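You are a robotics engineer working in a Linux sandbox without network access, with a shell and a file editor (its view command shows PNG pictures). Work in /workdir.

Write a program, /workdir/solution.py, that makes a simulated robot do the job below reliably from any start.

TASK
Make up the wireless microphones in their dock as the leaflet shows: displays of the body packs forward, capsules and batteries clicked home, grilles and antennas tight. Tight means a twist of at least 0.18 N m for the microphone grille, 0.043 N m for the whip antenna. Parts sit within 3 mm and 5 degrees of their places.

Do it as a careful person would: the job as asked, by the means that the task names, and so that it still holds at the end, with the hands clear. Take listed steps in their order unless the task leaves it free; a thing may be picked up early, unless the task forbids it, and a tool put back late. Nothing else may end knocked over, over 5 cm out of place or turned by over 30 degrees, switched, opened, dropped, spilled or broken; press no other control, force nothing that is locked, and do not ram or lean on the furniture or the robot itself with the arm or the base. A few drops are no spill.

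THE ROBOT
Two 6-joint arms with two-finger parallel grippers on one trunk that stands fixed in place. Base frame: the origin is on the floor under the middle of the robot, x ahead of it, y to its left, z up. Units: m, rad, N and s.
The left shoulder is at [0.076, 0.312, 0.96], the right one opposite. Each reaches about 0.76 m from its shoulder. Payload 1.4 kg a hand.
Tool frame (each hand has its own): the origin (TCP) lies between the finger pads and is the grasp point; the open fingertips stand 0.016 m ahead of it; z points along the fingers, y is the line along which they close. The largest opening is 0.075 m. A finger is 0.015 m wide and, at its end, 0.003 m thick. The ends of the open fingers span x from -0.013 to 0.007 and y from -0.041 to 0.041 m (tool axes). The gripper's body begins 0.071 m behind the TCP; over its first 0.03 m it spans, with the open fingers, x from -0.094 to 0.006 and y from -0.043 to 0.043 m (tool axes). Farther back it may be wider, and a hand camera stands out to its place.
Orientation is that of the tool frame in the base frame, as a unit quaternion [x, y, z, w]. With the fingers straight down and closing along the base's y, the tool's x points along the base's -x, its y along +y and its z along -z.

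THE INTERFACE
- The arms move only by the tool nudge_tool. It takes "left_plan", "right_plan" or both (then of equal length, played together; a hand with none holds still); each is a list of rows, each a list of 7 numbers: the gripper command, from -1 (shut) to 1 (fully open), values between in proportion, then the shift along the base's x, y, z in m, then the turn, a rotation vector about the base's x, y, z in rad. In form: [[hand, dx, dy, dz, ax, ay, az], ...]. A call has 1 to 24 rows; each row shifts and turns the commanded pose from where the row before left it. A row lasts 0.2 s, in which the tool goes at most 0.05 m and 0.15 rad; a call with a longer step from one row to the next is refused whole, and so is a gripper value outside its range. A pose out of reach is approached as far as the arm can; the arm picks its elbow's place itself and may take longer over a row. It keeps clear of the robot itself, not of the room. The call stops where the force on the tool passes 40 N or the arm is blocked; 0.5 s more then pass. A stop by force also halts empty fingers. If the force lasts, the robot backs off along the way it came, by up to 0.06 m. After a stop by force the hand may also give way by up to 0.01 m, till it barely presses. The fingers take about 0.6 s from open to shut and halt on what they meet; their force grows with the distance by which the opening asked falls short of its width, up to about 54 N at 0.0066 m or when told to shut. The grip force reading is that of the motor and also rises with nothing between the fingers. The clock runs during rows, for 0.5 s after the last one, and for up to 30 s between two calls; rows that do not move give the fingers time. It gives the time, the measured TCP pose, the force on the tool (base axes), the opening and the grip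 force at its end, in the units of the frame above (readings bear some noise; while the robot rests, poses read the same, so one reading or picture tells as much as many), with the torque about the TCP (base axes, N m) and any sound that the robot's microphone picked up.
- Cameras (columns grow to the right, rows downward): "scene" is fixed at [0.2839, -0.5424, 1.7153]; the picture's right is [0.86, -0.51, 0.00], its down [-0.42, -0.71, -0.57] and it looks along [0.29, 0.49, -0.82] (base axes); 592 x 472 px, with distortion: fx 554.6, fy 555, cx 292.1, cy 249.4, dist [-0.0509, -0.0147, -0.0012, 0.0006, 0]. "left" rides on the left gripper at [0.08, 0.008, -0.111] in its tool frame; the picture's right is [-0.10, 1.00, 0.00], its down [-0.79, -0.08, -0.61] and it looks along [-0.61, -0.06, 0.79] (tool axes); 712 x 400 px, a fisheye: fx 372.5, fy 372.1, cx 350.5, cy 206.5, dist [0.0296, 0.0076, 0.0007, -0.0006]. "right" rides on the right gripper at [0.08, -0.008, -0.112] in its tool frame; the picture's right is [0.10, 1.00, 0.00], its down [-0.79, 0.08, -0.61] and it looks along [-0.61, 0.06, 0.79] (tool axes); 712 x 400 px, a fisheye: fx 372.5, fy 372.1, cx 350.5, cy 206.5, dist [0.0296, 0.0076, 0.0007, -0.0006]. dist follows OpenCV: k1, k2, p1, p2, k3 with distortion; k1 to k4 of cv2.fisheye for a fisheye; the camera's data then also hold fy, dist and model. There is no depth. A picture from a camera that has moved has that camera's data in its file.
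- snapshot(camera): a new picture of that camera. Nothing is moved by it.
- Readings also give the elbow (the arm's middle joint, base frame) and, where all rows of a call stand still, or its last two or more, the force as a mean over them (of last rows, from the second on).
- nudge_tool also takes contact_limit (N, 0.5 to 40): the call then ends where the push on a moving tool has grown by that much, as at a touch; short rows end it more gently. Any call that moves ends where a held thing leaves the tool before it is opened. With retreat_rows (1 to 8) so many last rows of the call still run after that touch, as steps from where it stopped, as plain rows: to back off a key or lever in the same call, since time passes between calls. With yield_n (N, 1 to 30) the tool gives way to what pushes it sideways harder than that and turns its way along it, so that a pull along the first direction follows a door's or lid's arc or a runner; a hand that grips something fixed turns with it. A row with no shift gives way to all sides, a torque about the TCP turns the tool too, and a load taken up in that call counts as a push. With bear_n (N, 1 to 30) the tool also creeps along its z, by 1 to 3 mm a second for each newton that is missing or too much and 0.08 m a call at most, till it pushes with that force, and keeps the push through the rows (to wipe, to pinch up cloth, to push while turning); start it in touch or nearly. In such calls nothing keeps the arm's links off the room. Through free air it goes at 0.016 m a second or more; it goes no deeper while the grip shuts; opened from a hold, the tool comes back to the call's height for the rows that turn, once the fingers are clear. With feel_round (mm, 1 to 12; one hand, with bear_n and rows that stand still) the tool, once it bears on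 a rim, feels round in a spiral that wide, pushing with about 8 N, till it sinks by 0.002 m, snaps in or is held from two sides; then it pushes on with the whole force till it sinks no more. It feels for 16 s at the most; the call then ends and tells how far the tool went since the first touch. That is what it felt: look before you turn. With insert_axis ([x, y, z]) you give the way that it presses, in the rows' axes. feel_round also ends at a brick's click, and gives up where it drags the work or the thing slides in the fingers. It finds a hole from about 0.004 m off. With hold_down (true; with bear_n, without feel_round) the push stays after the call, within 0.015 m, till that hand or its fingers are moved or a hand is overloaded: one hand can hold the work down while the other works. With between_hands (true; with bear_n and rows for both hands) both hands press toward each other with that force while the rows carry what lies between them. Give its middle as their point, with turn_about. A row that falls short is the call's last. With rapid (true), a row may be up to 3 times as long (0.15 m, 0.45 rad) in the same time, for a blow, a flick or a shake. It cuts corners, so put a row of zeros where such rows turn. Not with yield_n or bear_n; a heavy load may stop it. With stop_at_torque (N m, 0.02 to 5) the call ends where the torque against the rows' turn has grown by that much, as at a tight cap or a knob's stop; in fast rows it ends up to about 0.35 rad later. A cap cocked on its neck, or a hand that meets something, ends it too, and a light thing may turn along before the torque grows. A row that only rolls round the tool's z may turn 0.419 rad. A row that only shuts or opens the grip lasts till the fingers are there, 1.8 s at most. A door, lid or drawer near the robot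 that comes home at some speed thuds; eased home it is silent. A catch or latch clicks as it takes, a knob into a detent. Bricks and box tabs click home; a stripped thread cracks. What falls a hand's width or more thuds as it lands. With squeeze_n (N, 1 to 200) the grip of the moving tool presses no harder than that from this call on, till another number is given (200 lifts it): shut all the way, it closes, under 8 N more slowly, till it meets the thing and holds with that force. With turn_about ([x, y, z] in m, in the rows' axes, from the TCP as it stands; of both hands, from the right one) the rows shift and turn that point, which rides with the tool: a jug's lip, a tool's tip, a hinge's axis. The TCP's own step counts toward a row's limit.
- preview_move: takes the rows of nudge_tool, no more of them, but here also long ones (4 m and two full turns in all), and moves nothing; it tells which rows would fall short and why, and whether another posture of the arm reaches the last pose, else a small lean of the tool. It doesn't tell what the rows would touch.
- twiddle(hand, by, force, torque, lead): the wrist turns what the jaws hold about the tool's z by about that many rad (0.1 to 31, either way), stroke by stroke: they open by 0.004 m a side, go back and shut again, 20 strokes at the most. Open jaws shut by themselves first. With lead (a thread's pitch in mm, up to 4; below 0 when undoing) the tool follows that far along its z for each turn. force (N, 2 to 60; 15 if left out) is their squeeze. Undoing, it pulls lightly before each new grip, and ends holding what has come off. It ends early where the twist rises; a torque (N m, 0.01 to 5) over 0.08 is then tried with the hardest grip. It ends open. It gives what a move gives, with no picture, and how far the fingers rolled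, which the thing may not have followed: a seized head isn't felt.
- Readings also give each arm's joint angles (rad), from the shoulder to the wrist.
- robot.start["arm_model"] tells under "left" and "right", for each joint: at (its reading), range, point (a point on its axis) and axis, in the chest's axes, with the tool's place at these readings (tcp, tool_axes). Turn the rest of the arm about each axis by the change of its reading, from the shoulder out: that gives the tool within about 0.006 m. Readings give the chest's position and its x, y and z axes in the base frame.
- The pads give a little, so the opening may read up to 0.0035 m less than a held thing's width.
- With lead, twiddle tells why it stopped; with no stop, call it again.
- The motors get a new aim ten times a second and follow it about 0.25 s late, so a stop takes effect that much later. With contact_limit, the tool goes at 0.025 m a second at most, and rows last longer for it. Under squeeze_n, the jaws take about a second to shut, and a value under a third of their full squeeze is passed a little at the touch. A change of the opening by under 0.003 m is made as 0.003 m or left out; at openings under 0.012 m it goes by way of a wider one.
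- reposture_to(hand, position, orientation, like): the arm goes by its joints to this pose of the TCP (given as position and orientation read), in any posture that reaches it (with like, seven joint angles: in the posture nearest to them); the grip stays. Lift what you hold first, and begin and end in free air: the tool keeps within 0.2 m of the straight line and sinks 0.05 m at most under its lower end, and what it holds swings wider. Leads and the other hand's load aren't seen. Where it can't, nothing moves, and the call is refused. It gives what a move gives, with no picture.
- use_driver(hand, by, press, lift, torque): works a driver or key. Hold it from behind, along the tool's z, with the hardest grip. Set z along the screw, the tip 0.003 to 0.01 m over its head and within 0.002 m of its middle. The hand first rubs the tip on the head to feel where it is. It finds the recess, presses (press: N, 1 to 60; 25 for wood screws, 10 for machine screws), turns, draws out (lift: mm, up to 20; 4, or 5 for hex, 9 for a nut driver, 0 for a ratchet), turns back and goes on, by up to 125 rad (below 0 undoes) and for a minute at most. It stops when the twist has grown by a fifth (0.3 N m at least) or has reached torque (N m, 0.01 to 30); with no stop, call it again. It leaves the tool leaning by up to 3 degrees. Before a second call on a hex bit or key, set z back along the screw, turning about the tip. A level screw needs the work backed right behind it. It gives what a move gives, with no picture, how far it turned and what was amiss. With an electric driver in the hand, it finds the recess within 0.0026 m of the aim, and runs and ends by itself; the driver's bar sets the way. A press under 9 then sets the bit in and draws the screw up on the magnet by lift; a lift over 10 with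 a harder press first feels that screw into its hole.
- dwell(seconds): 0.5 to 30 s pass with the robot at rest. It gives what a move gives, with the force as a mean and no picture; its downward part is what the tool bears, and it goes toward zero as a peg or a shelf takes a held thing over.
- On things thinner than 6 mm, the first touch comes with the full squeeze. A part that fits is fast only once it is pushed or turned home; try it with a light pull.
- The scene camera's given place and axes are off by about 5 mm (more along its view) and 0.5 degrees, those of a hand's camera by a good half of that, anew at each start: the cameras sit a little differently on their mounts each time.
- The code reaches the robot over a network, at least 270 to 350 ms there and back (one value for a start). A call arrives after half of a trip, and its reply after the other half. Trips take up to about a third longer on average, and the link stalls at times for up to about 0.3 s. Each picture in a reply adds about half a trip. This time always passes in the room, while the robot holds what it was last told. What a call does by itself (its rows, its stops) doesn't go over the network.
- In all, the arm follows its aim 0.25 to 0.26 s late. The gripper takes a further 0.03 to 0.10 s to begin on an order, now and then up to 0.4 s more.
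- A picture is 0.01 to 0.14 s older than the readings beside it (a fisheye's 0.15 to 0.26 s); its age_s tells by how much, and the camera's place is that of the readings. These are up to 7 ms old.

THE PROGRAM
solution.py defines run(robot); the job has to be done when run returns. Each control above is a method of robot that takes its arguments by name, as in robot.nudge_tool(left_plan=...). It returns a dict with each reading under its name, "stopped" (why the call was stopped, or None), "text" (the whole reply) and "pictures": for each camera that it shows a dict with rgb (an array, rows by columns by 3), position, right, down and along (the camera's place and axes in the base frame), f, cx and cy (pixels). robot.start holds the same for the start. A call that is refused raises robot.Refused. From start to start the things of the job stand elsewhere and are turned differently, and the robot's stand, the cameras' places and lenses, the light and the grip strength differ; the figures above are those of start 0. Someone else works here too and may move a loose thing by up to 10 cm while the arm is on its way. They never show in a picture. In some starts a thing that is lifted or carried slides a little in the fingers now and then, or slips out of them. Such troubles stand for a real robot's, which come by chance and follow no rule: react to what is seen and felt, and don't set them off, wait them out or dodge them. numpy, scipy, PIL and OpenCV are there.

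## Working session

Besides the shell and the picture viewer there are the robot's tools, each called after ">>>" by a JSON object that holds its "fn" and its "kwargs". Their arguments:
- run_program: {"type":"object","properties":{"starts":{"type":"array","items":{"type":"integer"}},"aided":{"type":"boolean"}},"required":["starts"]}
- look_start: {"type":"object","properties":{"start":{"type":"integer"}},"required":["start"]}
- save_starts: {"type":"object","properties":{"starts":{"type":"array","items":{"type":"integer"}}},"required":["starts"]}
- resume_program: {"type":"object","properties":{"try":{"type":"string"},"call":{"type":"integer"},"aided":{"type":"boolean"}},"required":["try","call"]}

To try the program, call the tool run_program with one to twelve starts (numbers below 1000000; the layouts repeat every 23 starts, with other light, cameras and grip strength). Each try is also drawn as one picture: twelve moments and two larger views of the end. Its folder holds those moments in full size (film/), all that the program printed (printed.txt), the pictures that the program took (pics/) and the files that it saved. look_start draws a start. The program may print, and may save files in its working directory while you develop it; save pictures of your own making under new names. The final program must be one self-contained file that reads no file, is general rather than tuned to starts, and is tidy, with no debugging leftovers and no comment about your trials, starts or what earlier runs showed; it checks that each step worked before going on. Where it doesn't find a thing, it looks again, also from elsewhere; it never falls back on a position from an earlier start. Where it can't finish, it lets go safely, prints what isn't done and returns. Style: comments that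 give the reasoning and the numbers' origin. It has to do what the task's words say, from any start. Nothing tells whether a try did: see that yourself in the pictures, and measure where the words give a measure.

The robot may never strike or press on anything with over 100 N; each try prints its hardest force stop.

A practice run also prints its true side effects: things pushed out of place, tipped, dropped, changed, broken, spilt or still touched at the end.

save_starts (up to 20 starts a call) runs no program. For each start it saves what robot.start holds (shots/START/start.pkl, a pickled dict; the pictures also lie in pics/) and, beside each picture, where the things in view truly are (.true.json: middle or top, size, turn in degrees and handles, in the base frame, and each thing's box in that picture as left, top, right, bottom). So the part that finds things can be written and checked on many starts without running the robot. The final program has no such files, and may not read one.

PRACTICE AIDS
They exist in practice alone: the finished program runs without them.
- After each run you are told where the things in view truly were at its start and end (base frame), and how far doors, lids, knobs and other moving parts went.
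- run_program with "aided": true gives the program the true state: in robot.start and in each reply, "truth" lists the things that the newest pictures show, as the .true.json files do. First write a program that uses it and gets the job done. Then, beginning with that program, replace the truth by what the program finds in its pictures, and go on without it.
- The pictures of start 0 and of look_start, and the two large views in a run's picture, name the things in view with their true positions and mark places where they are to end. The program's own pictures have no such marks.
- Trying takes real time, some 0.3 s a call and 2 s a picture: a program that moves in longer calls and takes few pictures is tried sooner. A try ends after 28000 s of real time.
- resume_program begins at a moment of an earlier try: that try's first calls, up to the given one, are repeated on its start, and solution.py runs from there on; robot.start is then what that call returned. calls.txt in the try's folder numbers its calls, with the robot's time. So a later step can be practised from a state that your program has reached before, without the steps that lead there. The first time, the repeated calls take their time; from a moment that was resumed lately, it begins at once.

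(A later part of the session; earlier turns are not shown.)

```bash
cd /workdir && cat dev/rp.py; cat dev/offline.py; ls runs/059_start173
```

```text
# helper: replay RUN with source SRC from the last checkpoint before look K
import sys,glob,re,builtins,numpy as np
from offline import *
def setup(run,src,look):
    d='runs/'+run; G={}; s=''.join(open(f).read() for f in sorted(glob.glob(src+'/[a-y]_*.py'))+['dev/dbg.py']); open('/tmp/old.py','w').write(s); exec(compile(s,'/tmp/old.py','exec'),G)
    start,log=read_log(d); call=next(n for n,name,kw,r,k in log if name=='snapshot' and k==look)
    n=max(int(k) for k in re.findall(r'CHECKPOINT (\d+)',open(d+'/dbg.txt').read()) if int(k)<call)
    robot=G['Spy'](Tape(run,n)); job=G['restore'](robot,run,n); G['print']=lambda *a,**k:0; G['checkpoint']=lambda *a:0
    return G,job
P=builtins.print
# offline world from a saved start
import sys,pickle,json,glob,os
sys.path[:0]=['dev']
def load(*extra):
    G={}
    src=''.join(open(f).read() for f in sorted(glob.glob('/workdir/'+os.environ.get('SRC','src')+'/[a-y]_*.py'))+['/workdir/dev/dbg.py',*extra])
    open('/tmp/all.py','w').write(src); exec(compile(src,'/tmp/all.py','exec'),G); G['World'].look=G['_look']; return G
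def read_log(d):
    f=open(d+'/log.pkl','rb'); out=[]
    while True:
        try: out.append(pickle.load(f))
        except (EOFError,pickle.UnpicklingError): return out[0],out[1:]
class Tape:
    """Plays a run's replies back, whatever is asked."""
    class Refused(Exception): pass
    def __init__(s,run,at=0):
        s.d=sorted(glob.glob(f'/workdir/runs/{run}*'))[-1]; s.start,log=read_log(s.d); s.log=[e for e in log if e[0]>at]
    def __getattr__(s,name):
        def call(**kw):
            if not s.log: raise SystemExit('tape ended')
            n,nm,k,r,look=s.log.pop(0)
            if nm!=name: raise SystemExit('tape diverged at %d'%n)
            return dict(r,pictures={k['camera']:pickle.load(open(f'{s.d}/ov/{look:03d}.pkl','rb'))['picture']} if nm=='snapshot' else {})
        return call
class Fake:
    class Refused(Exception): pass
    def __init__(s,n):
        s.start=pickle.load(open(f'/workdir/shots/{n}/start.pkl','rb'))
        s.truth=[t for c in ('scene','left','right') for t in json.load(open(f'/workdir/shots/{n}/pics/000_{c}.true.json'))['things']]
calls.txt
dbg.txt
film
film.png
log.pkl
ov
pics
printed.txt
solution.py
```

```bash
cd /workdir && export OPENBLAS_NUM_THREADS=1 PYTHONPATH=$PYTHONPATH:dev; cat > dev/st59.py <<'E'
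# cache states of run 059 (no checkpoints): replay from the start with dev/drops.py
from st import *
run,look=sys.argv[1],int(sys.argv[2]); f='/tmp/st_%s_%d.pkl'%(run,look)
G={}; s=''.join(open(f).read() for f in sorted(glob.glob('dev/src_059/[a-y]_*.py'))+['dev/dbg.py','dev/drops.py']); exec(compile(s,'/tmp/old%s.py'%run,'exec'),G)
G['print']=lambda *a,**k:0; old=G['World'].look; J=[]; init=G['Job'].__init__
def ini(j,r): J.append(j); init(j,r)
G['Job'].__init__=ini
def lk(w,*a,**k):
    r=old(w,*a,**k)
    if G['LOOKS'][0]>=look: raise Stop
    return r
G['World'].look=lk
try: G['run'](Tape(run,0))
except Stop: pass
job=J[0]; job.__dict__.pop('loose',None)
back={id(v):k for k,v in G['_ids'](job.world.robot).items()}
class Pk(pickle.Pickler):
    def persistent_id(s,o): return back.get(id(o))
job.world.view=None; job.call=job.world.robot.n; job.seen={}
with open(f,'wb') as fh: Pk(fh).dump(job)
E
(timeout 500 python3 dev/st59.py 059_start173 36; timeout 300 python3 dev/st59.py 059_start181 26) & timeout 560 python3 dev/st59.py 059_start176 68; wait; ls -la /tmp/st_059*
```

```text
-rw-r--r-- 1 agent agent 2244588 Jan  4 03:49 /tmp/st_059_start173_36.pkl
-rw-r--r-- 1 agent agent 2244838 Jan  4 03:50 /tmp/st_059_start176_68.pkl
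-rw-r--r-- 1 agent agent 2244565 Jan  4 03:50 /tmp/st_059_start181_26.pkl
```

```bash
cd /workdir && export OPENBLAS_NUM_THREADS=1 PYTHONPATH=$PYTHONPATH:dev; python3 dev/t81.py 2>&1 | grep -v "^   \|^==\|^  legs\|CHECK" | tail -30; python3 dev/ovs.py 059_start176 2 0.5 - 68 69 2>&1 | tail -1
```

```text
059_start173 [ 641.  -418.3  768.9] [ 1.  -0.3 -0. ] True
 start 0 []
 start 1 [(120, np.int64(0), 0.6), (135, np.int64(0), 0.9), (127, np.int64(0), 0.4), (120, np.int64(1), 0.6), (135, np.int64(1), 1.0), (127, np.int64(1), 0.5)]
 upright 0 24 24 [(-45, np.int64(0), 1.7), (-30, np.int64(0), 1.6), (-15, np.int64(0), 1.6), (0, np.int64(0), 1.5), (10, np.int64(0), 1.5), (20, np.int64(0), 1.5), (30, np.int64(0), 1.5), (35, np.int64(0), 1.5), (40, np.int64(0), 1.5), (45, np.int64(0), 1.5), (50, np.int64(0), 1.5), (55, np.int64(0), 1.5), (-37, np.int64(0), 1.7), (-45, np.int64(1), 1.8), (-30, np.int64(1), 1.7), (-15, np.int64(1), 1.6), (0, np.int64(1), 1.6), (10, np.int64(1), 1.6), (20, np.int64(1), 1.6), (30, np.int64(1), 1.6), (35, np.int64(1), 1.6), (40, np.int64(1), 1.6), (45, np.int64(1), 1.6), (50, np.int64(1), 1.6), (55, np.int64(1), 1.6), (-37, np.int64(1), 1.7)]
 upright 1 24 24 [(-45, np.int64(0), 1.8), (-30, np.int64(0), 1.6), (-15, np.int64(0), 1.6), (0, np.int64(0), 1.5), (10, np.int64(0), 1.5), (20, np.int64(0), 1.5), (30, np.int64(0), 1.5), (35, np.int64(0), 1.5), (40, np.int64(0), 1.5), (45, np.int64(0), 1.5), (50, np.int64(0), 1.5), (55, np.int64(0), 1.5), (-37, np.int64(0), 1.7), (-45, np.int64(1), 1.8), (-30, np.int64(1), 1.7), (-15, np.int64(1), 1.6), (0, np.int64(1), 1.6), (10, np.int64(1), 1.6), (20, np.int64(1), 1.6), (30, np.int64(1), 1.6), (35, np.int64(1), 1.6), (40, np.int64(1), 1.6), (45, np.int64(1), 1.6), (50, np.int64(1), 1.6), (55, np.int64(1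), 1.6), (-37, np.int64(1), 1.7)]
 legs None 3.527946949005127
059_start181 [431.9 207.  768.3] [ 0.8 -0.6  0. ] True
 start 0 []
 start 1 []
 upright 0 19 19 [(-45, np.int64(0), 1.7), (-30, np.int64(0), 1.6), (-15, np.int64(0), 1.6), (0, np.int64(0), 1.5), (10, np.int64(0), 1.5), (20, np.int64(0), 1.5), (30, np.int64(0), 1.5), (35, np.int64(0), 1.5), (40, np.int64(0), 1.5), (45, np.int64(0), 1.5), (50, np.int64(0), 1.5), (55, np.int64(0), 1.5), (-37, np.int64(0), 1.6), (-45, np.int64(1), 1.7), (-30, np.int64(1), 1.6), (-15, np.int64(1), 1.6), (0, np.int64(1), 1.6), (10, np.int64(1), 1.6), (20, np.int64(1), 1.6), (30, np.int64(1), 1.6), (35, np.int64(1), 1.6), (40, np.int64(1), 1.6), (45, np.int64(1), 1.6), (50, np.int64(1), 1.6), (55, np.int64(1), 1.6), (-37, np.int64(1), 1.7)]
 upright 1 19 19 [(-45, np.int64(0), 1.9), (-30, np.int64(0), 1.7), (-15, np.int64(0), 1.6), (0, np.int64(0), 1.6), (10, np.int64(0), 1.6), (20, np.int64(0), 1.6), (30, np.int64(0), 1.6), (35, np.int64(0), 1.5), (40, np.int64(0), 1.5), (45, np.int64(0), 1.5), (50, np.int64(0), 1.5), (55, np.int64(0), 1.5), (-37, np.int64(0), 1.7), (-45, np.int64(1), 1.8), (-30, np.int64(1), 1.7), (-15, np.int64(1), 1.6), (0, np.int64(1), 1.6), (10, np.int64(1), 1.6), (20, np.int64(1), 1.6), (30, np.int64(1), 1.6), (35, np.int64(1), 1.6), (40, np.int64(1), 1.6), (45, np.int64(1), 1.6), (50, np.int64(1), 1.6), (55, np.int64(1), 1.6), (-37, np.int64(1), 1.8)]
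 legs None 2.9443604946136475
ValueError: all the input array dimensions except for the concatenation axis must match exactly, but along dimension 0, the array at index 0 has size 200 and the array at index 1 has size 236
```

View /workdir/view/a.png

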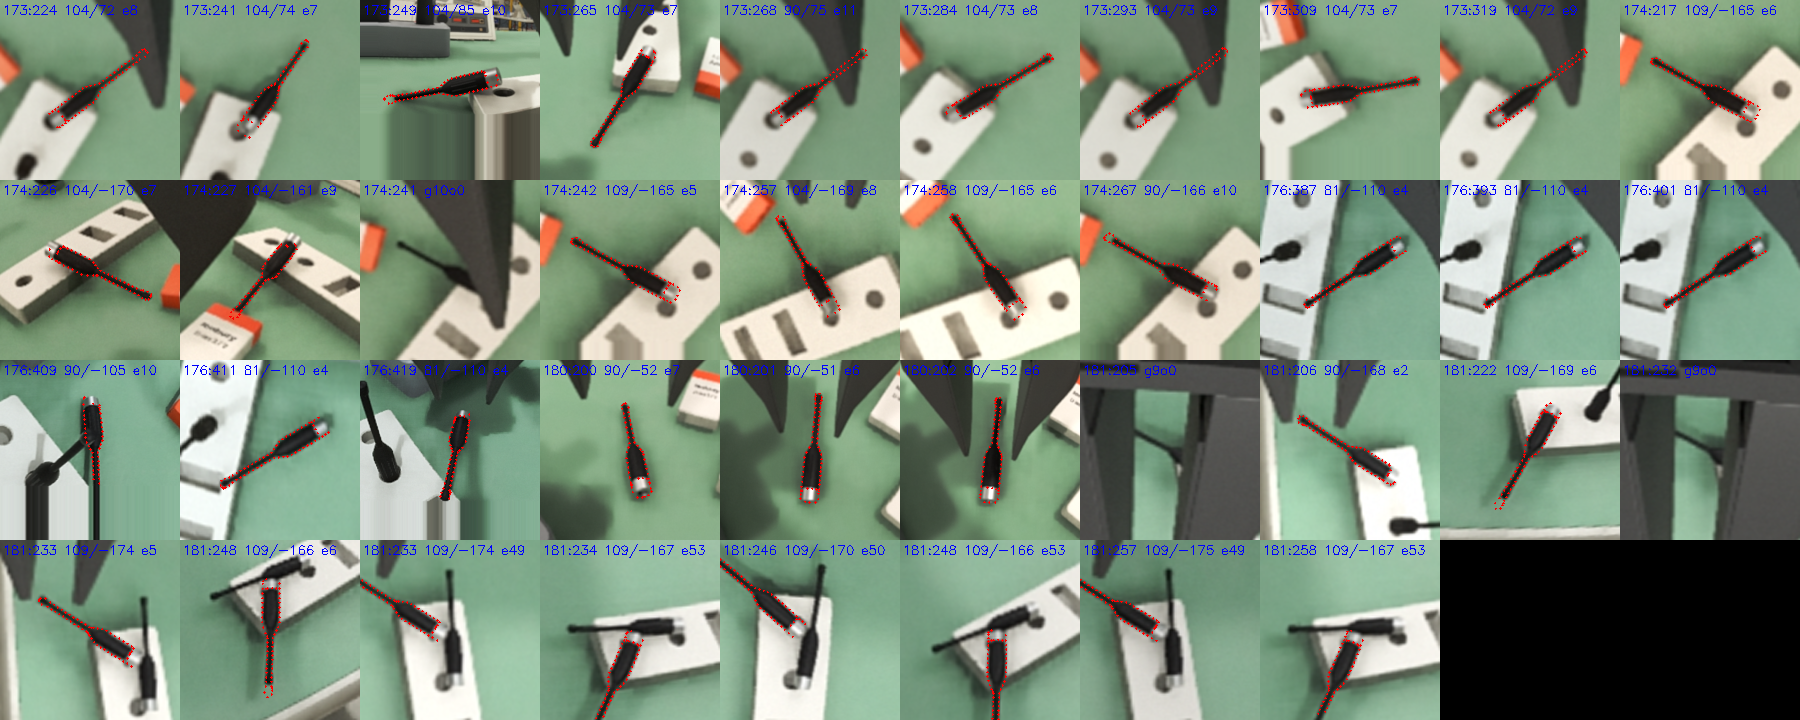

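```bash
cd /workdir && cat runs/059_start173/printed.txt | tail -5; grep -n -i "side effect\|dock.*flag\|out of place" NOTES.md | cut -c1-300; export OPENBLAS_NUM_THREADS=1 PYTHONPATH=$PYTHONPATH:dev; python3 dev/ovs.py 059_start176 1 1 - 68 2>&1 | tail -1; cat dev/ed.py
```

```text
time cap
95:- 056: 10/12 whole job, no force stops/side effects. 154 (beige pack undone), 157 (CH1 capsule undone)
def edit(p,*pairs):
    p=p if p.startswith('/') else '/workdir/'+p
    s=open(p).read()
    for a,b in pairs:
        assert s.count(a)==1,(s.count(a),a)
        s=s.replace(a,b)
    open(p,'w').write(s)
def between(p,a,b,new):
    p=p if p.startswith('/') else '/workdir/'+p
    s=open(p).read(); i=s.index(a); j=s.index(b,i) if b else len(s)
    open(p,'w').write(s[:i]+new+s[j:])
```

View /workdir/view/a.png

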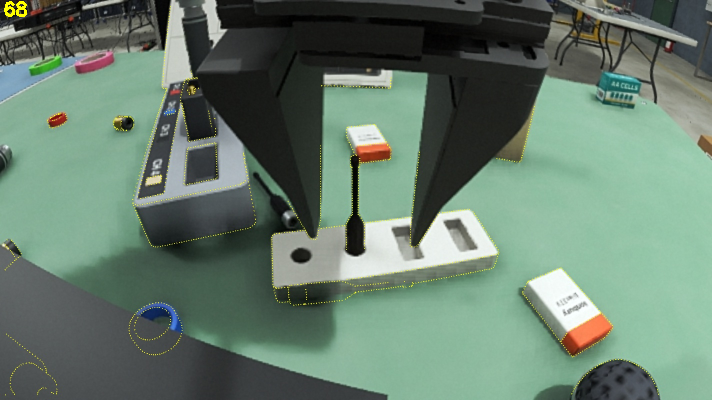

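```bash
cd /workdir && sed -n 1,461p src/e_sight.py
```

```text
# ----------------------------------------------------------------------------
# What lies where, as seen
# ----------------------------------------------------------------------------
# The robot's shelf, column, mast and turntables, measured in the scene pictures.
TRUNK = Shape('trunk', [brick((-80, 160), (-470, 470), (850, 900), HAND_COLOUR), tube(90, 0, 860, HAND_COLOUR),
                        tube(35, 900, 1500, HAND_COLOUR, at=(-20, 0))]
              + [tube(40, 900, 1000, HAND_COLOUR, at=base[:2] / MM) for base in BASE.values()])
# The leaflet is an A3 card that leans back by 28 degrees over a flat foot; its face looks along -y.
PAPER = (200, 197, 188)
LEAFLET = Shape('leaflet', [Solid([(x, y + back, z) for x in (-210, 210) for y, z in ((0, 0), (140, 263)) for back in (0, 2)],
                                  PAPER, tapered=True), brick((-210, 210), (0, 193), (0, 1), PAPER)], mottled=True)
LARGE = [LEAFLET, DOCK, HOLDER]
STOCK = LARGE + [RED_RING, BLUE_RING, BLACK_PACK, BEIGE_PACK] + 2 * [HANDLE, CAPSULE, GRILLE, ANTENNA, BATTERY]

RESTING = spread_of((1.0, 1.0, 0.05), (0.05, 0.05, 1.0))  # on the table: free only to slide and turn
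REACH, CELL = 0.8, 0.01
CELLS = np.stack(np.meshgrid(np.arange(0, 1.2, CELL), np.arange(-1, 1, CELL), TABLE_Z), -1)[:, :, 0]


def reach_to(points):
    """How far points are, in plan, from the nearer arm's turntable."""
    return np.hypot(points[..., 0] - BASE['left'][0], np.abs(points[..., 1]) - BASE['left'][1])


def telling(view, thing):
    """Whether a picture can tell how a thing lies. It can't at a grazing angle, nor of a pack that is seen edge-on.
    How a grille has rolled shows only from close above."""
    sight = unit(view.eye - thing.middle)
    if thing.may_roll:
        return angle_between(sight, UP) < 58 * DEG and view.grain(thing.middle) < 0.9 * MM
    return angle_between(sight, UP) < 68 * DEG and (thing.shape not in PACKS or abs(sight @ thing.T[:3, 1]) > 0.2)


def perched(shape, T):
    """Whether a fallen part rests on a curve or an edge, so that its height and tilt are not exactly known."""
    return shape in (GRILLE, ANTENNA) and T[2, 2] < 0.9 and place(T, shape.centre)[2] > TABLE_Z + 0.01


class Thing(Frame):
    def __init__(self, estimate, shape):
        super().__init__(estimate, None, np.eye(4), RESTING, shape)
        self.name, self.seat = shape.name, None
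        self.freedom, self.pivot = RESTING, None
        self.grain = np.inf  # of the last picture in which its colours were matched; inf while its pose is in doubt
        self.fell = False
        self.slide = None  # the spread by which it may slide in a hand or a seat

    def rest_on(self, parent, local, freedom, pivot=None):
        """Set the pose, with the spread by which the thing can move there."""
        self.freedom, self.pivot = freedom, pivot
        self.put(parent, local, freedom, pivot)

    def move_to(self, T):
        self.origin = self.origin @ inverse(self.T) @ T

    def shake(self, share):
        """Allow for a move by this share of its freedom. However often they are shaken, a seat keeps its part about
        its axis, and the pads keep flat sides square to them."""
        keep = np.sqrt(max(1 - share ** 2, 0))
        if self.seat and self.parent:
            self.estimate.fade(self.slot, np.array([keep, keep, 1, keep, keep, keep]), 0)
        elif isinstance(self.parent, Arm) and self.shape not in ROUND:
            self.estimate.fade(self.slot, np.array([1, keep, 1, keep, 1, keep]), 0)
        self.loosen(share * self.freedom, self.pivot)

    def jolt(self, share):
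        """A push on a part may have shifted all that it sits on."""
        self.shake(share)
        if isinstance(self.parent, Thing):
            self.parent.jolt(share)

    def rides_on(self, frame):
        return self.parent is frame or (isinstance(self.parent, Thing) and self.parent.rides_on(frame))

    @property
    def loose(self):
        return self.parent is None or self.parent.shape is HOLDER

    @property
    def may_roll(self):
        return self.fell and self.shape is GRILLE

    @property
    def root(self):
        """The loose thing that carries this one."""
        return self if self.loose or not isinstance(self.parent, Thing) else self.parent.root

    @property
    def middle(self):
        return place(self.T, self.shape.centre)


class Sight:
    def __init__(self, robot):
        self.robot, self.estimate, self.rng = robot, Estimate(), np.random.default_rng(0)
        self.arms = [Arm(robot, side, self.estimate) for side in BASE]
        self.arms[0].partner, self.arms[1].partner = self.arms[::-1]
        self.fingers = {arm: [Frame(self.estimate, arm, np.eye(4), spread_of(0.2, 0.1), f) for f in FINGERS]
                        for arm in self.arms}
        self.scene = Frame(self.estimate, None, camera_pose(robot.start['pictures']['scene']), spread_of(6, 0.5))
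        self.things, self.lost = [], [Thing(self.estimate, shape) for shape in STOCK]
        # Cells of the table that were seen with nothing on them: ever, and in the present search.
        self.bare, self.searched = np.zeros((2,) + CELLS.shape[:2], bool)

    def all(self, shape):
        return [thing for thing in self.things if thing.shape is shape]

    def forget(self, thing):
        if thing in self.things:
            self.things.remove(thing)
            self.lost.append(thing)
        self.searched[:] = False

    def in_view(self, view, thing):
        corners = thing.shape.centre + thing.shape.size / 2 * np.array([[0, 0, 0], *np.eye(3), *-np.eye(3)])
        return view.shows(view.project(place(thing.T, corners))).any()

    def look(self, arm=None):
        """Take a picture with an arm's camera, else the scene camera, and bring all that is known up to date.

        Gives (edge length, share found) for each thing in view.
        """
        name, camera = (arm.side, arm.camera) if arm else ('scene', self.scene)
        picture = self.robot.snapshot(camera=name)['pictures'][name]
        if arm:
            arm.set_read(camera_pose(picture) @ inverse(arm.mount))  # the same reading with more digits
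            for frame, sign in zip(self.fingers[arm], (-1, 1)):
                frame.put(arm, shift(0, sign * arm.width / 2, 0), spread_of((0.2, 0.6, 0.2), 0.1))
        view = self.view = View(picture, camera.T)
        canvas, things = Canvas(view), [thing for thing in self.things if self.in_view(view, thing)]
        for thing in things:
            thing.shake(0.12)
        seen = self.align(canvas, camera, things)
        if seen is None:
            return {}
        self.chart(canvas)
        for thing in {t.root for t in things if t.root.loose}:
            length, share = np.array([seen[t] for t in things if t.root is thing]).T
            if length @ (0.4 - share) > 3:
                thing.grain = np.inf
        # Edges only polish a pose. Colours tell where a thing has gone, or which way round it lies, so they
        # are asked again when its edges fit poorly or it shows far larger than before, if the view can tell.
        doubted = [t for t in things if t.loose and seen[t][0] > 5 and telling(view, t)
                   and (seen[t][1] < 0.6 or max(view.grain(t.middle), 0.008 * t.shape.radius) < 0.85 * t.grain)]
        if (doubted or self.lost) and self.bare.sum() > 100:
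            seen.update(self.fit(view, camera, self.find(canvas, camera, doubted, seen)))
        return {thing: seen[thing] for thing in self.things if thing in seen}

    def align(self, canvas, camera, things):
        """Fit the estimate to a picture; gives None if that can't be used.

        Where most edges are missed, the hand may be farther from its readings than was allowed for. That is tried too.
        """
        estimate, arm, trials = self.estimate, camera.parent, []
        x, cov = estimate.x, estimate.cov
        for doubt in (0, 1, 2) if arm else (0,):
            estimate.x, estimate.cov = x.copy(), cov.copy()
            canvas.view.T = camera.T
            if doubt:
                estimate.loosen(arm.play, doubt * spread_of(2.5, 0.8))
            usable = self.register(canvas, camera, things)
            seen = self.fit(canvas.view, camera, things + self.fingers.get(arm, [])) if usable else None
            length, share = np.array([(20, 0.7 * usable)] + [seen[t] for t in things if usable and not t.rides_on(arm or camera)]).T
            trials.append((np.average(share, weights=length) - 0.08 * bool(doubt), seen, estimate.x, estimate.cov))
            if trials[-1][0] > 0.6:
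                break
        _, seen, estimate.x, estimate.cov = max(trials, key=lambda trial: trial[0])
        if len(trials) > 1: print('   align', np.array([t[0] for t in trials]) * 100, estimate.x[arm.play] * 1e3)  # DEV
        canvas.view.T = camera.T
        return seen

    def pin(self, view, camera, thing, pixel, noise):
        """Take it that a thing's middle is seen at this pixel."""
        view.T = camera.T
        H = view.rates(thing.middle[None])[0] @ (thing.rates() - camera.rates())
        self.estimate.observe(H, H @ self.estimate.x + pixel - view.project(thing.middle), [noise] * 2)
        view.T = camera.T

    def register(self, canvas, camera, things):
        """Where the picture may be off by more than edges can bridge, first bring the things onto their colours.

        Such errors are mostly the camera's, so they shift all things together in a few ways. These are searched.
        Gives whether the picture can be used: one that shows only scraps of what is known would fit anywhere.
        """
        view, seeing = canvas.view, camera.rates()
        things = [t for t in things if not t.rides_on(camera.parent or camera) and view.shows(view.project(t.middle))]
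        if not things:
            return True
        values, vectors = np.linalg.eigh(self.estimate.cov)
        twists = [(t.rates() - seeing) @ vectors * np.sqrt(np.maximum(values, 0)) for t in things]
        middles = np.array([t.middle for t in things])
        ways, sizes, modes = np.linalg.svd(np.vstack(view.rates(middles) @ twists), full_matrices=False)
        doubt = np.median(np.linalg.norm((ways * sizes).reshape(len(things), -1), axis=1))  # pixels
        if doubt < 7:
            return True
        self.hide_robot(canvas, camera)
        dabs = [[a[0] for a in canvas.dabs(t.shape, t.T[None], 60)[:3]] + [swatches(t.shape)[3][:60]] for t in things]
        points, area, distance, tints = map(np.concatenate, zip(*dabs))
        pixels, owner = view.project(points), np.repeat(np.arange(len(things)), 60)
        shifts = view.rates(points) @ (twists @ modes[:6].T)[owner]
        area *= render(view.eye, unit(points - view.eye), [(t.shape, t.T) for t in things])[2] == owner
        # Small things pin a picture as well as large ones do.
        area /= np.sqrt(np.bincount(owner, area) + 50)[owner]
        mottled = np.array([t.shape.mottled for t in things])[owner]

        def rate(tries):
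            at, in_picture = canvas.under(pixels + np.einsum('ndk,...k->...nd', shifts, tries))
            shown = area * in_picture * (distance < canvas.depth[at])
            return shown * canvas.gain(at, misfit(canvas.tints[at], tints), mottled), shown

        tries, best = self.rng.normal(size=(1500, shifts.shape[2])), None
        for step in (0.5, 0.3, 0.15, 0.08, 0.04):
            order = np.argsort(0.5 * np.sum(tries ** 2, 1) - in_batches(lambda some: rate(some)[0].sum(1), 100, tries))
            best = tries[order[0]]
            tries = np.vstack([best, np.repeat(tries[order[:20]], 25, 0) + step * self.rng.normal(size=(500, len(best)))])
        gains, shown = rate(best)
        matched = np.bincount(owner, gains) > 0.3 * np.bincount(owner, area) + 0.1
        print('   register %.0f of %.0f, %d of %d, doubt %.0f' % (gains.sum(), shown.sum(), matched.sum(), len(things), doubt))  # DEV
        if gains.sum() < max(0.4 * shown.sum(), 1.6 * doubt):
            return doubt < 14
        pixels = view.project(middles) + (ways[:, :6] * sizes[:6] @ best).reshape(-1, 2)
        for k in np.nonzero(matched)[0]:
            self.pin(view, camera, things[k], pixels[k], 3 + 0.1 * things[k].shape.radius / view.grain(middles[k]))
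        return True

    def screens(self, view, frames):
        """All the other bodies that may hide these frames."""
        screens = [(t.shape, t.T) for t in self.things if t not in frames and self.in_view(view, t)] + [(TRUNK, np.eye(4))]
        for arm in self.arms:
            screens += arm.bodies()[:1] if self.fingers[arm][0] in frames else arm.bodies()
        return screens

    def fit(self, view, camera, frames):
        """Fit the estimate to the picture's edges.

        A thing that fits poorly may have been nudged or caught on a wrong edge, so it gets a second try with
        more play. Whatever still isn't where it should be is left out, and the rest fitted again.
        """
        estimate, seen, retried = self.estimate, {}, False
        start, screens = estimate.x.copy(), self.screens(view, frames)
        while frames:
            cov, length, agreed = fit_edges(view, camera, frames, screens)
            seen.update(zip(frames, zip(length, agreed)))
            poor = [f for f in frames if isinstance(f, Thing) and seen[f][0] > 15 and seen[f][1] < 0.6]
            wrong = [f for f in frames if seen[f][0] > 0 and seen[f][1] < 0.45]
            if not wrong and (retried or not poor):
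                estimate.cov = cov
                break
            estimate.x = start.copy()
            if poor and not retried:
                for thing in poor:
                    thing.shake(2.5)
            else:
                screens += [(f.shape, f.T) for f in wrong]
                frames = [f for f in frames if f not in wrong]
            retried = True
        view.T = camera.T
        return seen

    def chart(self, canvas):
        """Note the cells of the table that show its colour."""
        at, in_picture = canvas.under(canvas.view.project(CELLS))
        green = cv2.morphologyEx((in_picture & (canvas.table[at] < 4)).astype(np.uint8), cv2.MORPH_OPEN, np.ones((3, 3))) > 0
        self.searched |= green
        self.bare |= green

    def hide_robot(self, canvas, camera):
        if canvas.depth.min() > 0:
            for arm in self.arms:
                own = arm.camera is camera
                hand = [canvas.covered(*body)[0] for body in arm.bodies()]
                links = [canvas.within(centre, radius + 0.01) for centre, radius in zip(*arm.balls())]
                canvas.blank(np.concatenate(hand + links[11 * own:]), 8)
            canvas.blank(canvas.covered(TRUNK, np.eye(4))[0], 6)

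    def orient(self, canvas, thing, T):
        """The pose of a grille that may have rolled, given a pose T that puts its ball where the picture shows it."""
        eye = canvas.view.eye
        rests = np.concatenate([[UPRIGHT]] + [rot_z(np.arange(0, 360, 6) * DEG) @ rest for rest in FALLS[GRILLE]])
        balls = place(rests, [BALL])[:, 0]
        for step in (5 * MM, 2 * MM):
            sight = place(T, BALL) - eye
            poses = shift(eye + np.outer((TABLE_Z + balls[:, 2] - eye[2]) / sight[2], sight) - balls) @ rests
            poses = np.concatenate([shift(x, y, 0) @ poses for x, y in product((0, -step, step), repeat=2)])
            band, collar = in_batches(canvas.banded, 500, poses).T
            # On the table the collar mirrors it, and can't be seen. The axis known so far has to be clearly beaten.
            known = (angle_between(poses[:, :3, 2], thing.T[:3, 2]) < 7 * DEG) & (thing in self.things)
            T = poses[np.argmax(2 * band + np.where(poses[:, 2, 2] > 0.9, 0.5, collar) + known * (0.1 + 0.4 * (thing.grain < np.inf)))]
        return T

    def guesses(self, canvas, thing, outline):
        """Likely poses of a thing, as (odds, pose, parent). One that isn't lost is sought only round its place."""
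        shape, near = thing.shape, np.inf if thing in self.lost else thing.shape.radius

        def allowed(xy):
            reached = reach_to(xy) < REACH + 0.5 * (shape is LEAFLET)
            return reached & inside(outline, xy, -0.05) & (np.linalg.norm(xy - thing.middle[:2], axis=1) < near)

        if thing.may_roll:
            balls = canvas.search(shape, FALLS[GRILLE][0], allowed, self.rng)
            return [(1.0, self.orient(canvas, thing, T), None) for T in balls[canvas.rate(shape, balls).match > 0.45]]
        # Antennas come in their holder, and only batteries come on any of their faces.
        rests = RESTS.get(shape, [UPRIGHT]) + FALLS.get(shape, []) * (thing.fell or shape is BATTERY)
        guesses = [(1.0 if rest is rests[0] else 0.8, T, None) for rest in rests if thing.fell or shape is not ANTENNA
                   for T in canvas.search(shape, rest, allowed, self.rng)]
        for holder in self.all(HOLDER) if shape is ANTENNA else []:
            holes = holder.T @ ANTENNA_HOLES
            guesses += [(1.5, T, holder) for T in holes[allowed(holes[:, :2, 3])]]
            guesses += [(0.9, T, None) for rest in PROPPED * thing.fell for T in canvas.search(
                shape, rest, lambda xy: allowed(xy) & (np.linalg.norm(xy - holder.middle[:2], axis=1) < 0.14), self.rng)]
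        return guesses

    def offers(self, canvas, thing, guesses):
        """The guesses that the colours bear out, with their evidence."""
        shape, offers = thing.shape, []
        ratings = canvas.rate(shape, np.reshape([T for _, T, _ in guesses], (-1, 4, 4)))
        for (odds, T, parent), rating in zip(guesses, map(Rating._make, zip(*ratings))):
            # Much of the tall leaflet stands against the floor, where nothing can be told.
            if (rating.shown > (0.25 if shape is LEAFLET else 0.5) and rating.match > (0.45 if shape.mottled or thing.may_roll else 0.6)
                    and rating.evidence > max(0.2 * rating.size, 10)):
                offers.append((odds * rating.evidence, odds, T, parent))
        return sorted(offers, key=lambda offer: -offer[0])

    def borne(self, shape, T):
        """Whether a pose is possible. An antenna that isn't flat on the table has to touch the holder."""
        apart = min((HOLDER.distance(place(inverse(holder.T) @ T, shape.skin)).min() for holder in self.all(HOLDER)), default=1)
        return shape is not ANTENNA or (apart > -3 * MM and (apart < 3 * MM or not perched(shape, T)))

    def polish(self, canvas, thing, offers):
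        """Of these offers, turned and slid, the one whose edges and colours agree best: (pose, parent) or None.

        The pose that the thing has had so far competes too, and has to be clearly beaten.
        """
        shape, screens, trials = thing.shape, self.screens(canvas.view, [thing]), []

        def attempt(odds, T, parent):
            play = spread_of(0.4, 0.7) if parent else RESTING * 4 + np.array([1, 1, 0, 0, 0, 0]) * 0.02 * shape.radius
            T, _, agreed = fit_alone(canvas.view, shape, T, play, screens)
            trials.append((odds * agreed * canvas.rate(shape, T[None]).evidence[0], odds, T, parent, agreed))

        for _, odds, T, parent in offers:
            middle = place(T, (0, 0, 24 * MM) if shape is ANTENNA else shape.centre)  # of what shows by its colour
            decided = shape is GRILLE or (shape in ROUND and T[2, 2] ** 2 > 0.9)
            for angle in [0] if decided else [0, np.pi] + [k * np.pi + a for k in (0, 1) for a in (-0.4, 0.4)] * (shape not in ROUND):
                attempt(odds, shift(middle) @ rot_z(angle) @ shift(-middle) @ T, parent)
        if thing in self.things and not thing.may_roll:
            attempt(1.1 * offers[0][1], thing.T, thing.parent)
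        # Long edges agree however far a thing is slid along them.
        _, odds, T, parent, _ = max(trials, key=lambda trial: trial[0])
        if shape in (DOCK, HOLDER, HANDLE):
            for step in (-0.3, -0.17, -0.08, 0.08, 0.17, 0.3):
                attempt(odds, shift(step * shape.radius * unit(T[:3, shape.size.argmax()] * [1, 1, 0])) @ T, parent)
        # The leaflet can't be a piece of something larger, so its edges may make up for unclear surroundings. A grille that
        # has rolled lies in its own deep shadow, and its collar gleams.
        for _, _, T, parent, agreed in sorted(trials, key=lambda trial: -trial[0]):
            slack = max(agreed - 0.8, 0) if shape is LEAFLET else 0.17 * thing.may_roll
            if agreed > 0.55 - slack and canvas.stands_free(shape, T) > 0.7 - slack and (parent or self.borne(shape, T)):
                return T, parent
        return None

    def retrace(self, arm, thing, length, share):
        """Seek, in the last picture, a thing that has slid in its seat or in the hand by more than edges can bridge.

        Its present pose, with that `share` of so much edge found, has to be clearly beaten. Gives the share afterwards.
        """
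        def possible(poses):
            return (shape.distance(place(inverse(poses) @ parent.T, [PAD]))[..., 0] < 8 * MM) | (parent not in self.arms)

        def merit(T, length, agreed):
            # Both measures add up to 1.5 for a true pose and 0.8 by chance. A short outline may match anywhere, and turns are rare.
            return np.sqrt(length) * (agreed + canvas.outlined(shape, T, T[None])[0] - 0.8) - 4 * np.linalg.norm(gap(T, thing.T)[3:])

        view, shape, parent = self.view, thing.shape, thing.parent
        slides = thing.slide * self.rng.standard_t(4, (2500, 6))
        if parent in self.arms:
            slides[:, :3] -= self.rng.triangular(-0.015, 0.01, 0.045, (2500, 1)) * parent.T[2, :3] * [1, 0, 1]  # mostly it sinks
        about = shift(place(thing.local, shape.centre) if thing.pivot is None else thing.pivot)
        poses = parent.T @ about @ np.array([small_move(d) for d in slides]) @ inverse(about) @ thing.local
        canvas, screens, found = Canvas(view), self.screens(view, [thing]), None
        for body in screens:
            at, depth = canvas.covered(*body)
            canvas.depth.flat[at] = depth
        evidence = np.where(possible(poses), canvas.outlined(shape, thing.T, poses), -np.inf)
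        pixels, to_beat = view.project(place(poses, shape.skin[::10])), max(merit(thing.T, length, share), 0) + 2
        for _ in range(10):
            best = evidence.argmax()
            T, length, agreed = fit_alone(view, shape, poses[best], spread_of(1.0, 2.5), screens)
            if agreed > 0.5 and possible(T) and (rating := merit(T, length, agreed)) > to_beat:
                found, to_beat = T, rating
            evidence[np.abs(pixels - pixels[best]).max((1, 2)) < 6] = -np.inf
        if found is None:
            return share
        slide = gap(inverse(parent.T) @ found, thing.origin) * (thing.slide > 0)
        print('   retrace', thing.name, '%.2f -> %.1f' % (share, to_beat), gap(inverse(parent.T) @ found, thing.local) * 1e3)  # DEV
        thing.rest_on(parent, moved(thing.origin, slide), thing.freedom, thing.pivot)
        thing.loosen(0.3 * thing.slide, thing.pivot)
        return self.fit(view, arm.camera, [t for t in self.things if self.in_view(view, t)] + self.fingers[arm]).get(thing, (0, 0))[1]

    def find(self, canvas, camera, doubted, seen):
        """Look for lost and doubted things. Gives those that got a new pose.

        The thing with most evidence goes first and takes its pixels from the others.
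        """
        view, outline, found = canvas.view, CELLS[self.bare][:, :2], []
        self.hide_robot(canvas, camera)
        canvas.keep_to(outline)
        for thing in self.things:
            if thing not in doubted:
                canvas.paint(thing.shape, thing.T)
        for thing in list(doubted):
            rating = canvas.rate(thing.shape, thing.T[None])
            if rating.shown > 0.5 and (rating.bare > 0.5 or (rating.shown > 0.85 and seen[thing][1] < 0.4)):
                doubted.remove(thing)
                self.forget(thing)
            # A part of a long thing would fit as well farther along it.
            elif rating.shown < (0.85 if thing.shape is DOCK or (thing.shape in LARGE and seen[thing][1] > 0.6) else 0.5):
                doubted.remove(thing)
                canvas.paint(thing.shape, thing.T)
                if rating.bare > 0.12 and rating.size > 1000:
                    print('   bare', thing.name, rating)  # DEV
                    thing.grain = np.inf
        for large in (True, False):
            sought = {t: self.guesses(canvas, t, outline) for t in doubted + self.lost if (t.shape in LARGE) == large}
            while sought := {t: guesses for t, guesses in sought.items() if guesses}:
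                offers = {t: self.offers(canvas, t, guesses) for t, guesses in sought.items()}
                thing = max(offers, key=lambda t: offers[t][0][0] if offers[t] else 0)
                if not offers[thing]:
                    break
                best = [offer for offer in offers[thing][:3] if offer[0] > 0.7 * offers[thing][0][0]]
                result = self.polish(canvas, thing, best)
                if result is None:
                    sought[thing] = [guess for guess in sought[thing] if not any(guess[1] is offer[2] for offer in best)]
                    continue
                if not (thing in doubted and seen[thing][1] > 0.6 and not thing.may_roll
                        and same_pose(thing.shape, result[0], thing.T, MM + 2 * view.grain(thing.middle))):
                    self.settle(view, camera, thing, *result)
                    found.append(thing)
                whole = thing.shape not in LARGE or canvas.rate(thing.shape, thing.T[None]).shown > 0.85
                thing.grain = view.grain(thing.middle) if whole and telling(view, thing) else np.inf
                canvas.paint(thing.shape, thing.T)
                del sought[thing]
        # Of two things that seem to stand in one place, the smaller is a piece of the larger or its shadow.
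        for small, large in product([t for t in self.things if t.parent is None], repeat=2):
            if small.shape.radius < large.shape.radius:
                if large.shape.distance(place(inverse(large.T) @ small.T, small.shape.skin)).min() < -5 * MM:
                    print('   overlap', small.name, large.name)  # DEV
                    self.forget(small)
        return [thing for thing in found if thing in self.things]

    def settle(self, view, camera, thing, T, parent):
        if thing in self.lost:
            self.lost.remove(thing)
            self.things.append(thing)
        if parent:
            thing.rest_on(parent, inverse(parent.T) @ T, spread_of(0.4, 0.7), np.zeros(3))
        else:
            thing.rest_on(None, T, spread_of(0.8, 1.8) if perched(thing.shape, T) else RESTING)
            thing.loosen(spread_of((200, 200, 0), 0) + 3 * thing.freedom)
            self.pin(view, camera, thing, view.project(thing.middle), 1.5)
```

```bash
cd /workdir && sed -n 1,330p src/g_skills.py
```

```text
# ----------------------------------------------------------------------------
# Seats: where each part belongs, and how it goes in
# ----------------------------------------------------------------------------
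class Fit:
    """Heights are in mm above a part's final place: it first meets its seat at `entry`, is safe to let go
    below `release`, and is lowered to `landing` if it can be. `aim` is how exactly it has to be lined up,
    and `play` how far it can shift (mm) and lean (degrees) once it sits."""

    def __init__(self, entry, release, landing, squeeze, aim, play, **station):
        self.entry, self.release, self.landing, self.aim = entry * MM, release * MM, landing * MM, aim * MM
        self.squeeze, self.play, self.station = squeeze, spread_of(*play), {'gap': RELEASE_GAP, **station}
        self.stops = np.linspace(self.landing, max(self.release - 3 * MM, self.landing), 4)
        self.deep = entry - landing > 10


RING_FIT, PACK_FIT = Fit(20, 11, 0, 15, 0.5, (0.3, 0.3)), Fit(36, 24, 0, 50, 0.5, (0.6, 0.7))
FITS = {
    HANDLE: Fit(36, 20, 0, 40, 0.8, (0.4, 0.4)), RED_RING: RING_FIT, BLUE_RING: RING_FIT,
    CAPSULE: Fit(8, 4.5, 1.5, 35, 0.5, (0.3, 0.3), pushing=True),
    GRILLE: Fit(36, 11, 3, 30, 0.5, (0.3, 0.3)),
    BLACK_PACK: PACK_FIT, BEIGE_PACK: PACK_FIT,
    # On its short stud the antenna stands safely only once its thread has caught, so it is turned at once.
    ANTENNA: Fit(6, 3.9, 1.8, 15, 0.4, (0.15, 0.3), swing=3),
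    # The antenna stands 6 mm from the battery's side, so the fingers can only start the battery in its slot.
    BATTERY: Fit(47.5, 38.5, 35.5, 30, 0.5, (0.3, 0.4), gap=5 * MM),
}


class Seat:
    def __init__(self, world, place_name, shape, below, at=(0, 0, 0)):
        self.world, self.shape, self.below, self.home = world, shape, below, shift(np.multiply(at, MM))
        self.name, self.fit, self.done = '%s %s' % (place_name, shape.name), FITS.get(shape), False
        self.start_over()
        # A grasp that has been tried costs more from then on, so that what fails isn't done over and over.
        self.tried = shape in GRASPS and np.zeros((2, len(GRASPS[shape].cost)))

    def start_over(self):
        self.clicked, self.presses, self.turned, self.tight = False, 0, 0.0, 0

    @property
    def part(self):
        return next((thing for thing in self.world.things if thing.seat is self), None)

    @property
    def base(self):
        if self.below.part is None:
            raise Trouble('the %s is not there' % self.below.shape.name)
        return self.below.part

    def at(self, height):
        """The pose of a part so high above its place."""
        return self.base.T @ self.home @ shift(0, 0, height)

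    def miss(self, thing):
        """How far a part's foot is off the seat's axis, how high it is above its place, and how much it leans."""
        local = inverse(self.at(0)) @ thing.T
        return np.hypot(*local[:2, 3]), local[2, 3], angle_between(local[:3, 2], UP)

    def holds(self, thing):
        """Whether a part is in far enough to be let go. That it has gone down a deep seat says more than pictures of a strained hand do."""
        aside, height, _ = self.miss(thing)
        return aside < (7 if self.fit.deep else 2.5) * MM and height < self.fit.release

    def take_to_be(self, height, doubt):
        """The part has been moved to about this height above its place; pictures will tell the last `doubt` millimetres."""
        self.part.origin = shift(0, 0, height - self.miss(self.part)[1]) @ self.part.origin
        self.part.loosen(spread_of((0, 0, doubt), 0))

    def sits(self):
        aside, height, lean = self.miss(self.part)
        return np.hypot(aside, max(height, 0)) < 3 * MM and lean < 5 * DEG

    def stations(self, thing, grasps=None):
        """Where the part is best let go, and else the highest place from which it slides home by itself."""
        fit = self.fit
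        for height in np.unique(fit.stops[[0, -1]]):
            yield Station(self.world, thing, self.at(height), fit.entry - height + 0.02, grasps=grasps, **fit.station)


# ----------------------------------------------------------------------------
# Carrying things
# ----------------------------------------------------------------------------
IN_HAND = spread_of((1.2, 0.4, 1.2), (0.6, 1.5, 0.6))  # the jaws fix y; a part can slide and rock between them
FLAT_IN_HAND = IN_HAND * [1, 1, 1, 0.25, 1, 0.25]
SLIDE_IN_HAND = spread_of((4, 0, 4), (0, 8, 0))
WIGGLES = np.array([(0, 0), (0, -2), (0, 2), (2, 0), (-2, 0)]) * MM
FULL_SQUEEZE = 200
WEIGHTS = {HANDLE: 1.8, BLACK_PACK: 0.8, BEIGE_PACK: 0.8}  # newtons, from the arm's sag; the rest weigh about 0.3
CLEAR_GRAIN = 1.4 * MM  # with larger pixels, a small part's pose is too unsure to plan on


class Hands:
    def __init__(self, world):
        self.world, self.seen, self.balked = world, {}, False
        self.failures = 0  # at the present step

    def travel(self, arm, q):
        """Go to a posture by a clear way."""
        route = self.world.route(arm, q)
        if route is None:
            raise Trouble('no clear way for the %s arm' % arm.side)
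        arm.follow(route)

    def park(self, arm):
        if not arm.parked:
            self.travel(arm, arm.home)

    def go_and_view(self, arm, points, cost, busy=()):
        """Bring an arm's camera to where it sees the points. Gives whether it got there."""
        for q in islice(self.world.viewpoints(arm, np.array(points), cost, busy), 3):
            route = self.world.route(arm, q)
            if route:
                try:
                    arm.follow(route)
                    return True
                except Trouble as trouble:
                    print(trouble)
        return False

    def look_down_at(self, point, turn=0, away=0.22):
        """Bring a free hand's camera over a point, from a side chosen by chance. Gives that arm, or None."""
        arms = sorted(self.world.arms, key=lambda arm: np.linalg.norm(BASE[arm.side] - point))
        side = self.world.rng.uniform(0, 2 * np.pi)
        for arm in (arm for arm in arms[::(-1) ** turn] if not arm.load):
            self.park(arm.partner)
            if self.go_and_view(arm, [point], lambda azimuth, elevation, distance: (
                    10 * np.abs(distance - away) + 2 * np.abs(elevation - 55 * DEG) - 0.5 * np.cos(azimuth - side))):
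                return arm
        return None

    def tour(self, till_found, scatter=0.0):
        """Look over the table from each arm's overviews, or from postures scattered round them."""
        world = self.world
        side = np.mean([thing.middle[1] for thing in world.lost] or [0])
        for arm in world.arms[::1 if side >= 0 else -1]:
            self.park(arm.partner)
            for q in OVERVIEWS * MIRROR[arm.side] + scatter * world.rng.uniform(-1, 1, OVERVIEWS.shape):
                if till_found and not world.lost:
                    return
                clear = joint_room(q) > 0.05 and world.room(arm, q[None], arm.width, loaded=True)[0] > 0.025
                if route := clear and world.route(arm, q):
                    arm.follow(route)
                    world.look(arm)

    def look_from_afar(self):
        for arm in self.world.arms:
            self.park(arm)
        self.world.look()

    def take_stock(self):
        """Look with the scene camera, then with the hands' from ever other places, till nothing is missing."""
        world, first = self.world, not self.world.things
        if first:
            world.look()  # the leaflet stands higher than the hands do at first
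        self.look_from_afar()
        self.tour(till_found=not first)
        # What no clear picture has borne out may be something else, and would keep the true thing from being sought.
        for thing in [t for t in world.things if t.loose and t.shape is not LEAFLET]:
            try:
                self.clear_up(thing, 2 * CLEAR_GRAIN)
            except Trouble:
                self.tour(till_found=True)
        for thing in world.lost:
            thing.fell = True
        for _ in range(8):
            spot = world.blind_spot() if world.lost and world.things else None
            if spot is not None and (arm := self.look_down_at(spot + 0.01 * UP)):
                world.look(arm)
        self.tour(till_found=True, scatter=0.3)

    def call_witness(self, arm, points, top, bottom):
        """A camera judges distance poorly, so the free hand's looks on from the side while the tool works between
        the poses `top` and `bottom` and backs off. Gives the arms that look."""
        busy = arm.joints(np.array([T @ shift(0, 0, -back) for T in (top, bottom) for back in (0, BACK_OFF)]))
        sight = points[0] - arm.camera.T[:3, 3]
        heading, side = np.arctan2(sight[1], sight[0]), self.world.rng.uniform(0, 2 * np.pi)
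        # The view may be what made an attempt fail, so from then on chance has a say in it.
        chance = min(self.failures, 3)
        rise = 20 * DEG + chance * self.world.rng.uniform(0, 15 * DEG)

        def cost(azimuth, elevation, distance):
            return 10 * distance + 3 * np.cos(azimuth - heading) ** 2 + 2 * np.abs(elevation - rise) - chance * np.cos(azimuth - side)

        # Where the points themselves are hidden, what stands just above them tells nearly as much.
        came = any(self.go_and_view(arm.partner, spots, cost, busy) for spots in (points, points[:1] + 0.02 * UP, points[:1] + 0.04 * UP))
        return [arm.partner, arm] if came else [arm]

    def sees(self, arm, thing):
        """Whether a new picture shows a thing. One in a hand or a seat is followed if it has slid there."""
        self.seen = self.world.look(arm)
        length, share = self.seen.get(thing, (0, 0))
        # Most edges still fit a thing that has slid along itself. In the other hand it shows too small for fine doubts.
        least, enough = {arm: (8, 0.85), arm.partner: (40, 0.5)}.get(thing.parent, (8, 0.65))
        if not thing.loose and length > least and share < enough:
            share = self.world.retrace(arm, thing, length, share)
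        return length > 8 and share > 0.45

    def inspect(self, thing):
        """Look at a thing from close by, from up to three sides. One that none of them shows counts as lost."""
        for turn in range(3):
            arm = thing in self.world.things and self.look_down_at(thing.middle, turn, 0.19 + thing.shape.radius)
            if arm and self.sees(arm, thing):
                return
        self.lose(thing)
        raise Trouble('the %s is gone from its place' % thing.name)

    def clear_up(self, thing, grain=CLEAR_GRAIN):
        """Inspect a thing whose pose is in doubt, or a loose one known only from coarser pictures. Gives whether it was."""
        if not (thing.grain > grain if thing.loose else thing.grain == np.inf):
            return False
        if thing.shape is DOCK and thing.grain == np.inf:
            self.look_from_afar()  # the fingers mostly hide some of it, and a part would fit as well farther along
        for _ in range(3):
            self.inspect(thing)
            if thing.grain < np.inf or not thing.loose:
                break
        else:
            if any(seen.root is thing and length > 30 and share < 0.5 for seen, (length, share) in self.seen.items()):
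                self.lose(thing)
                raise Trouble('the %s is gone from its place' % thing.name)
        thing.grain = min(thing.grain, grain)
        return True

    def expect(self, arm, thing):
        """Look at a thing that the hand is making for; someone may have moved it, or what it sits on."""
        was = thing.T
        missed = not self.sees(arm, thing) and (thing.loose or thing.root.grain == np.inf)
        if missed or np.linalg.norm(gap(thing.T, was) / spread_of(25, 25)) > 1:
            thing.root.grain = np.inf
            raise Trouble('the %s is not where it was thought to be' % thing.name)

    def lose(self, thing):
        """A part has fallen, with all that is on it. The dock can only have been moved, and keeps its parts."""
        if thing.shape is DOCK:
            return self.world.forget(thing)
        for rider in [t for t in self.world.things if t is thing or t.rides_on(thing)]:
            rider.hang_on(None, RESTING)
            rider.seat, rider.fell = None, True
            self.world.forget(rider)

    def confirm(self, arm, thing):
        if not self.sees(arm, thing):
            self.inspect(thing)

    def slipped(self, arm):
        return arm.width < arm.load_width - 5 * MM

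    def check_load(self, arm):
        """Make sure that the thing is still in the hand, and see how it lies there now."""
        thing = arm.load
        if self.slipped(arm):
            self.unload(arm)
            self.lose(thing)
            raise Trouble('the %s slipped out of the %s hand' % (thing.name, arm.side))
        thing.shake(1.5)
        self.sees(arm, thing)

    def approach(self, arm, thing, grasp, width, spare):
        """Bring the open jaws round a thing, looking again on the way in."""
        world, opening = self.world, min(width + spare, WIDEST)
        if abs(arm.width - opening) > 2 * MM:
            arm.open_to(opening)
        self.travel(arm, arm.joints(thing.T @ grasp @ shift(0, 0, -BACK_OFF)))
        for back, within in ((0.022, 2 * MM), (0, 1 * MM)):
            self.expect(arm, thing)
            T = thing.T @ grasp @ shift(0, 0, -back)
            path = arm.line(T)
            if joint_room(path).min() < 0.02 or world.room(arm, path, opening, low=True).min() < -1.5 * MM:
                raise Trouble('the %s lies otherwise than planned for' % thing.name)
            arm.go(T, 0.5, within)
        if np.linalg.norm((arm.T - T)[:3, 3]) > 4 * MM:
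            print('   miss', gap(arm.T, T) * 1e3, arm.force, tr(world, thing))  # DEV
            raise Trouble('the fingers did not get round the %s' % thing.name)

    def grip(self, arm, thing, width, squeeze, excess=3 * MM):
        arm.shut(squeeze)
        if not -5 * MM < arm.width - width < excess:
            arm.open_to(max(width, arm.width) + RELEASE_GAP)
            raise Trouble('the jaws did not close on the %s' % thing.name)

    def pick(self, arm, thing, start, g):
        """Take a thing from its station in grasp number g, and lift it. Gives how far it slid in the fingers."""
        grasp, width = start.grasps.T[g], start.grasps.width[g]
        as_it_lies = inverse(start.T) @ start.pose_for(self.world.arms.index(arm), g) @ grasp
        self.park(arm.partner)
        self.approach(arm, thing, as_it_lies, width, start.gap)
        self.grip(arm, thing, width, FITS[thing.shape].squeeze, start.gap if start.skewed else 3 * MM)
        # Closing centres the part and, unless it jams by its corners, turns it square to the pads; the rest stays as it lay.
        miss = gap(inverse(arm.T) @ thing.T @ as_it_lies, np.eye(4)) * [1, 0, 1, 0, 1, 0]
        grasp = as_it_lies if arm.width > width + 3 * MM else grasp
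        below, T = None if thing.loose else thing.parent, arm.T
        thing.rest_on(arm, small_move(miss) @ inverse(grasp), IN_HAND if thing.shape in ROUND else FLAT_IN_HAND, np.zeros(3))
        thing.seat, thing.slide, arm.load, arm.load_width = None, SLIDE_IN_HAND, thing, arm.width
        arm.lag.carry(WEIGHTS.get(thing.shape, 0.3))
        if below and not self.creep(arm, lambda height: shift(0, 0, height) @ T, start.lift, 4):
            arm.follow([arm.joints(T)], free=False)
            thing.hang_on(below, IN_HAND)
            self.let_go(arm, start.gap)
            raise Trouble('the %s is stuck' % thing.name)
        arm.go(shift(0, 0, start.lift) @ T)
        self.check_load(arm)
        return np.linalg.norm((thing.local @ grasp)[:3, 3] - miss[:3])

    def creep(self, arm, tool, goal, most):
        """Slide the held thing up or down its seat to a height; `tool` gives the tool's pose for each height.

        At full reach one newton bends the arm by a centimetre and tilts the hand, which would jam the part. So the
        steps are short, and what they fall short by is made up for by a straight push, of `most` newtons at most.
        A part that sticks is eased to each side in turn. Gives whether it got there.
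        """
        def height():
            return place(arm.T, foot)[2] - place(tool(0), foot)[2]

        foot = arm.load.local[:3, 3]
        way, force, stalls = np.sign(goal - height()), 0.0, 0
        for _ in range(25):
            was, wiggle = height(), shift(arm.load.T[:3, :2] @ WIGGLES[stalls])
            step = way * min(8 * MM, abs(goal - was) + 1.5 * MM)
            T = wiggle @ tool(was + step)
            arm.follow([arm.joints(T)], speed=0.25, free=False, push=(force * UP, place(T, foot)))
            left, stalled = way * (goal - height()), way * (height() - was) < 1.5 * MM
            print('   creep %.1f' % force, 'to go %.1f' % (left * 1e3), gap(arm.T, tool(height())) * 1e3, tr(self.world, arm.load))  # DEV
            stalls += stalled and way * force > most / 2
            if left < 1.5 * MM or stalls == len(WIGGLES) or (stalled and (left < 4 * MM or not most)):
                break
            force = np.clip(force + 0.7 * (was + step - height()) / arm.give_at(place(T, foot))[2, 2], -most, most)
        return left < 4 * MM
```

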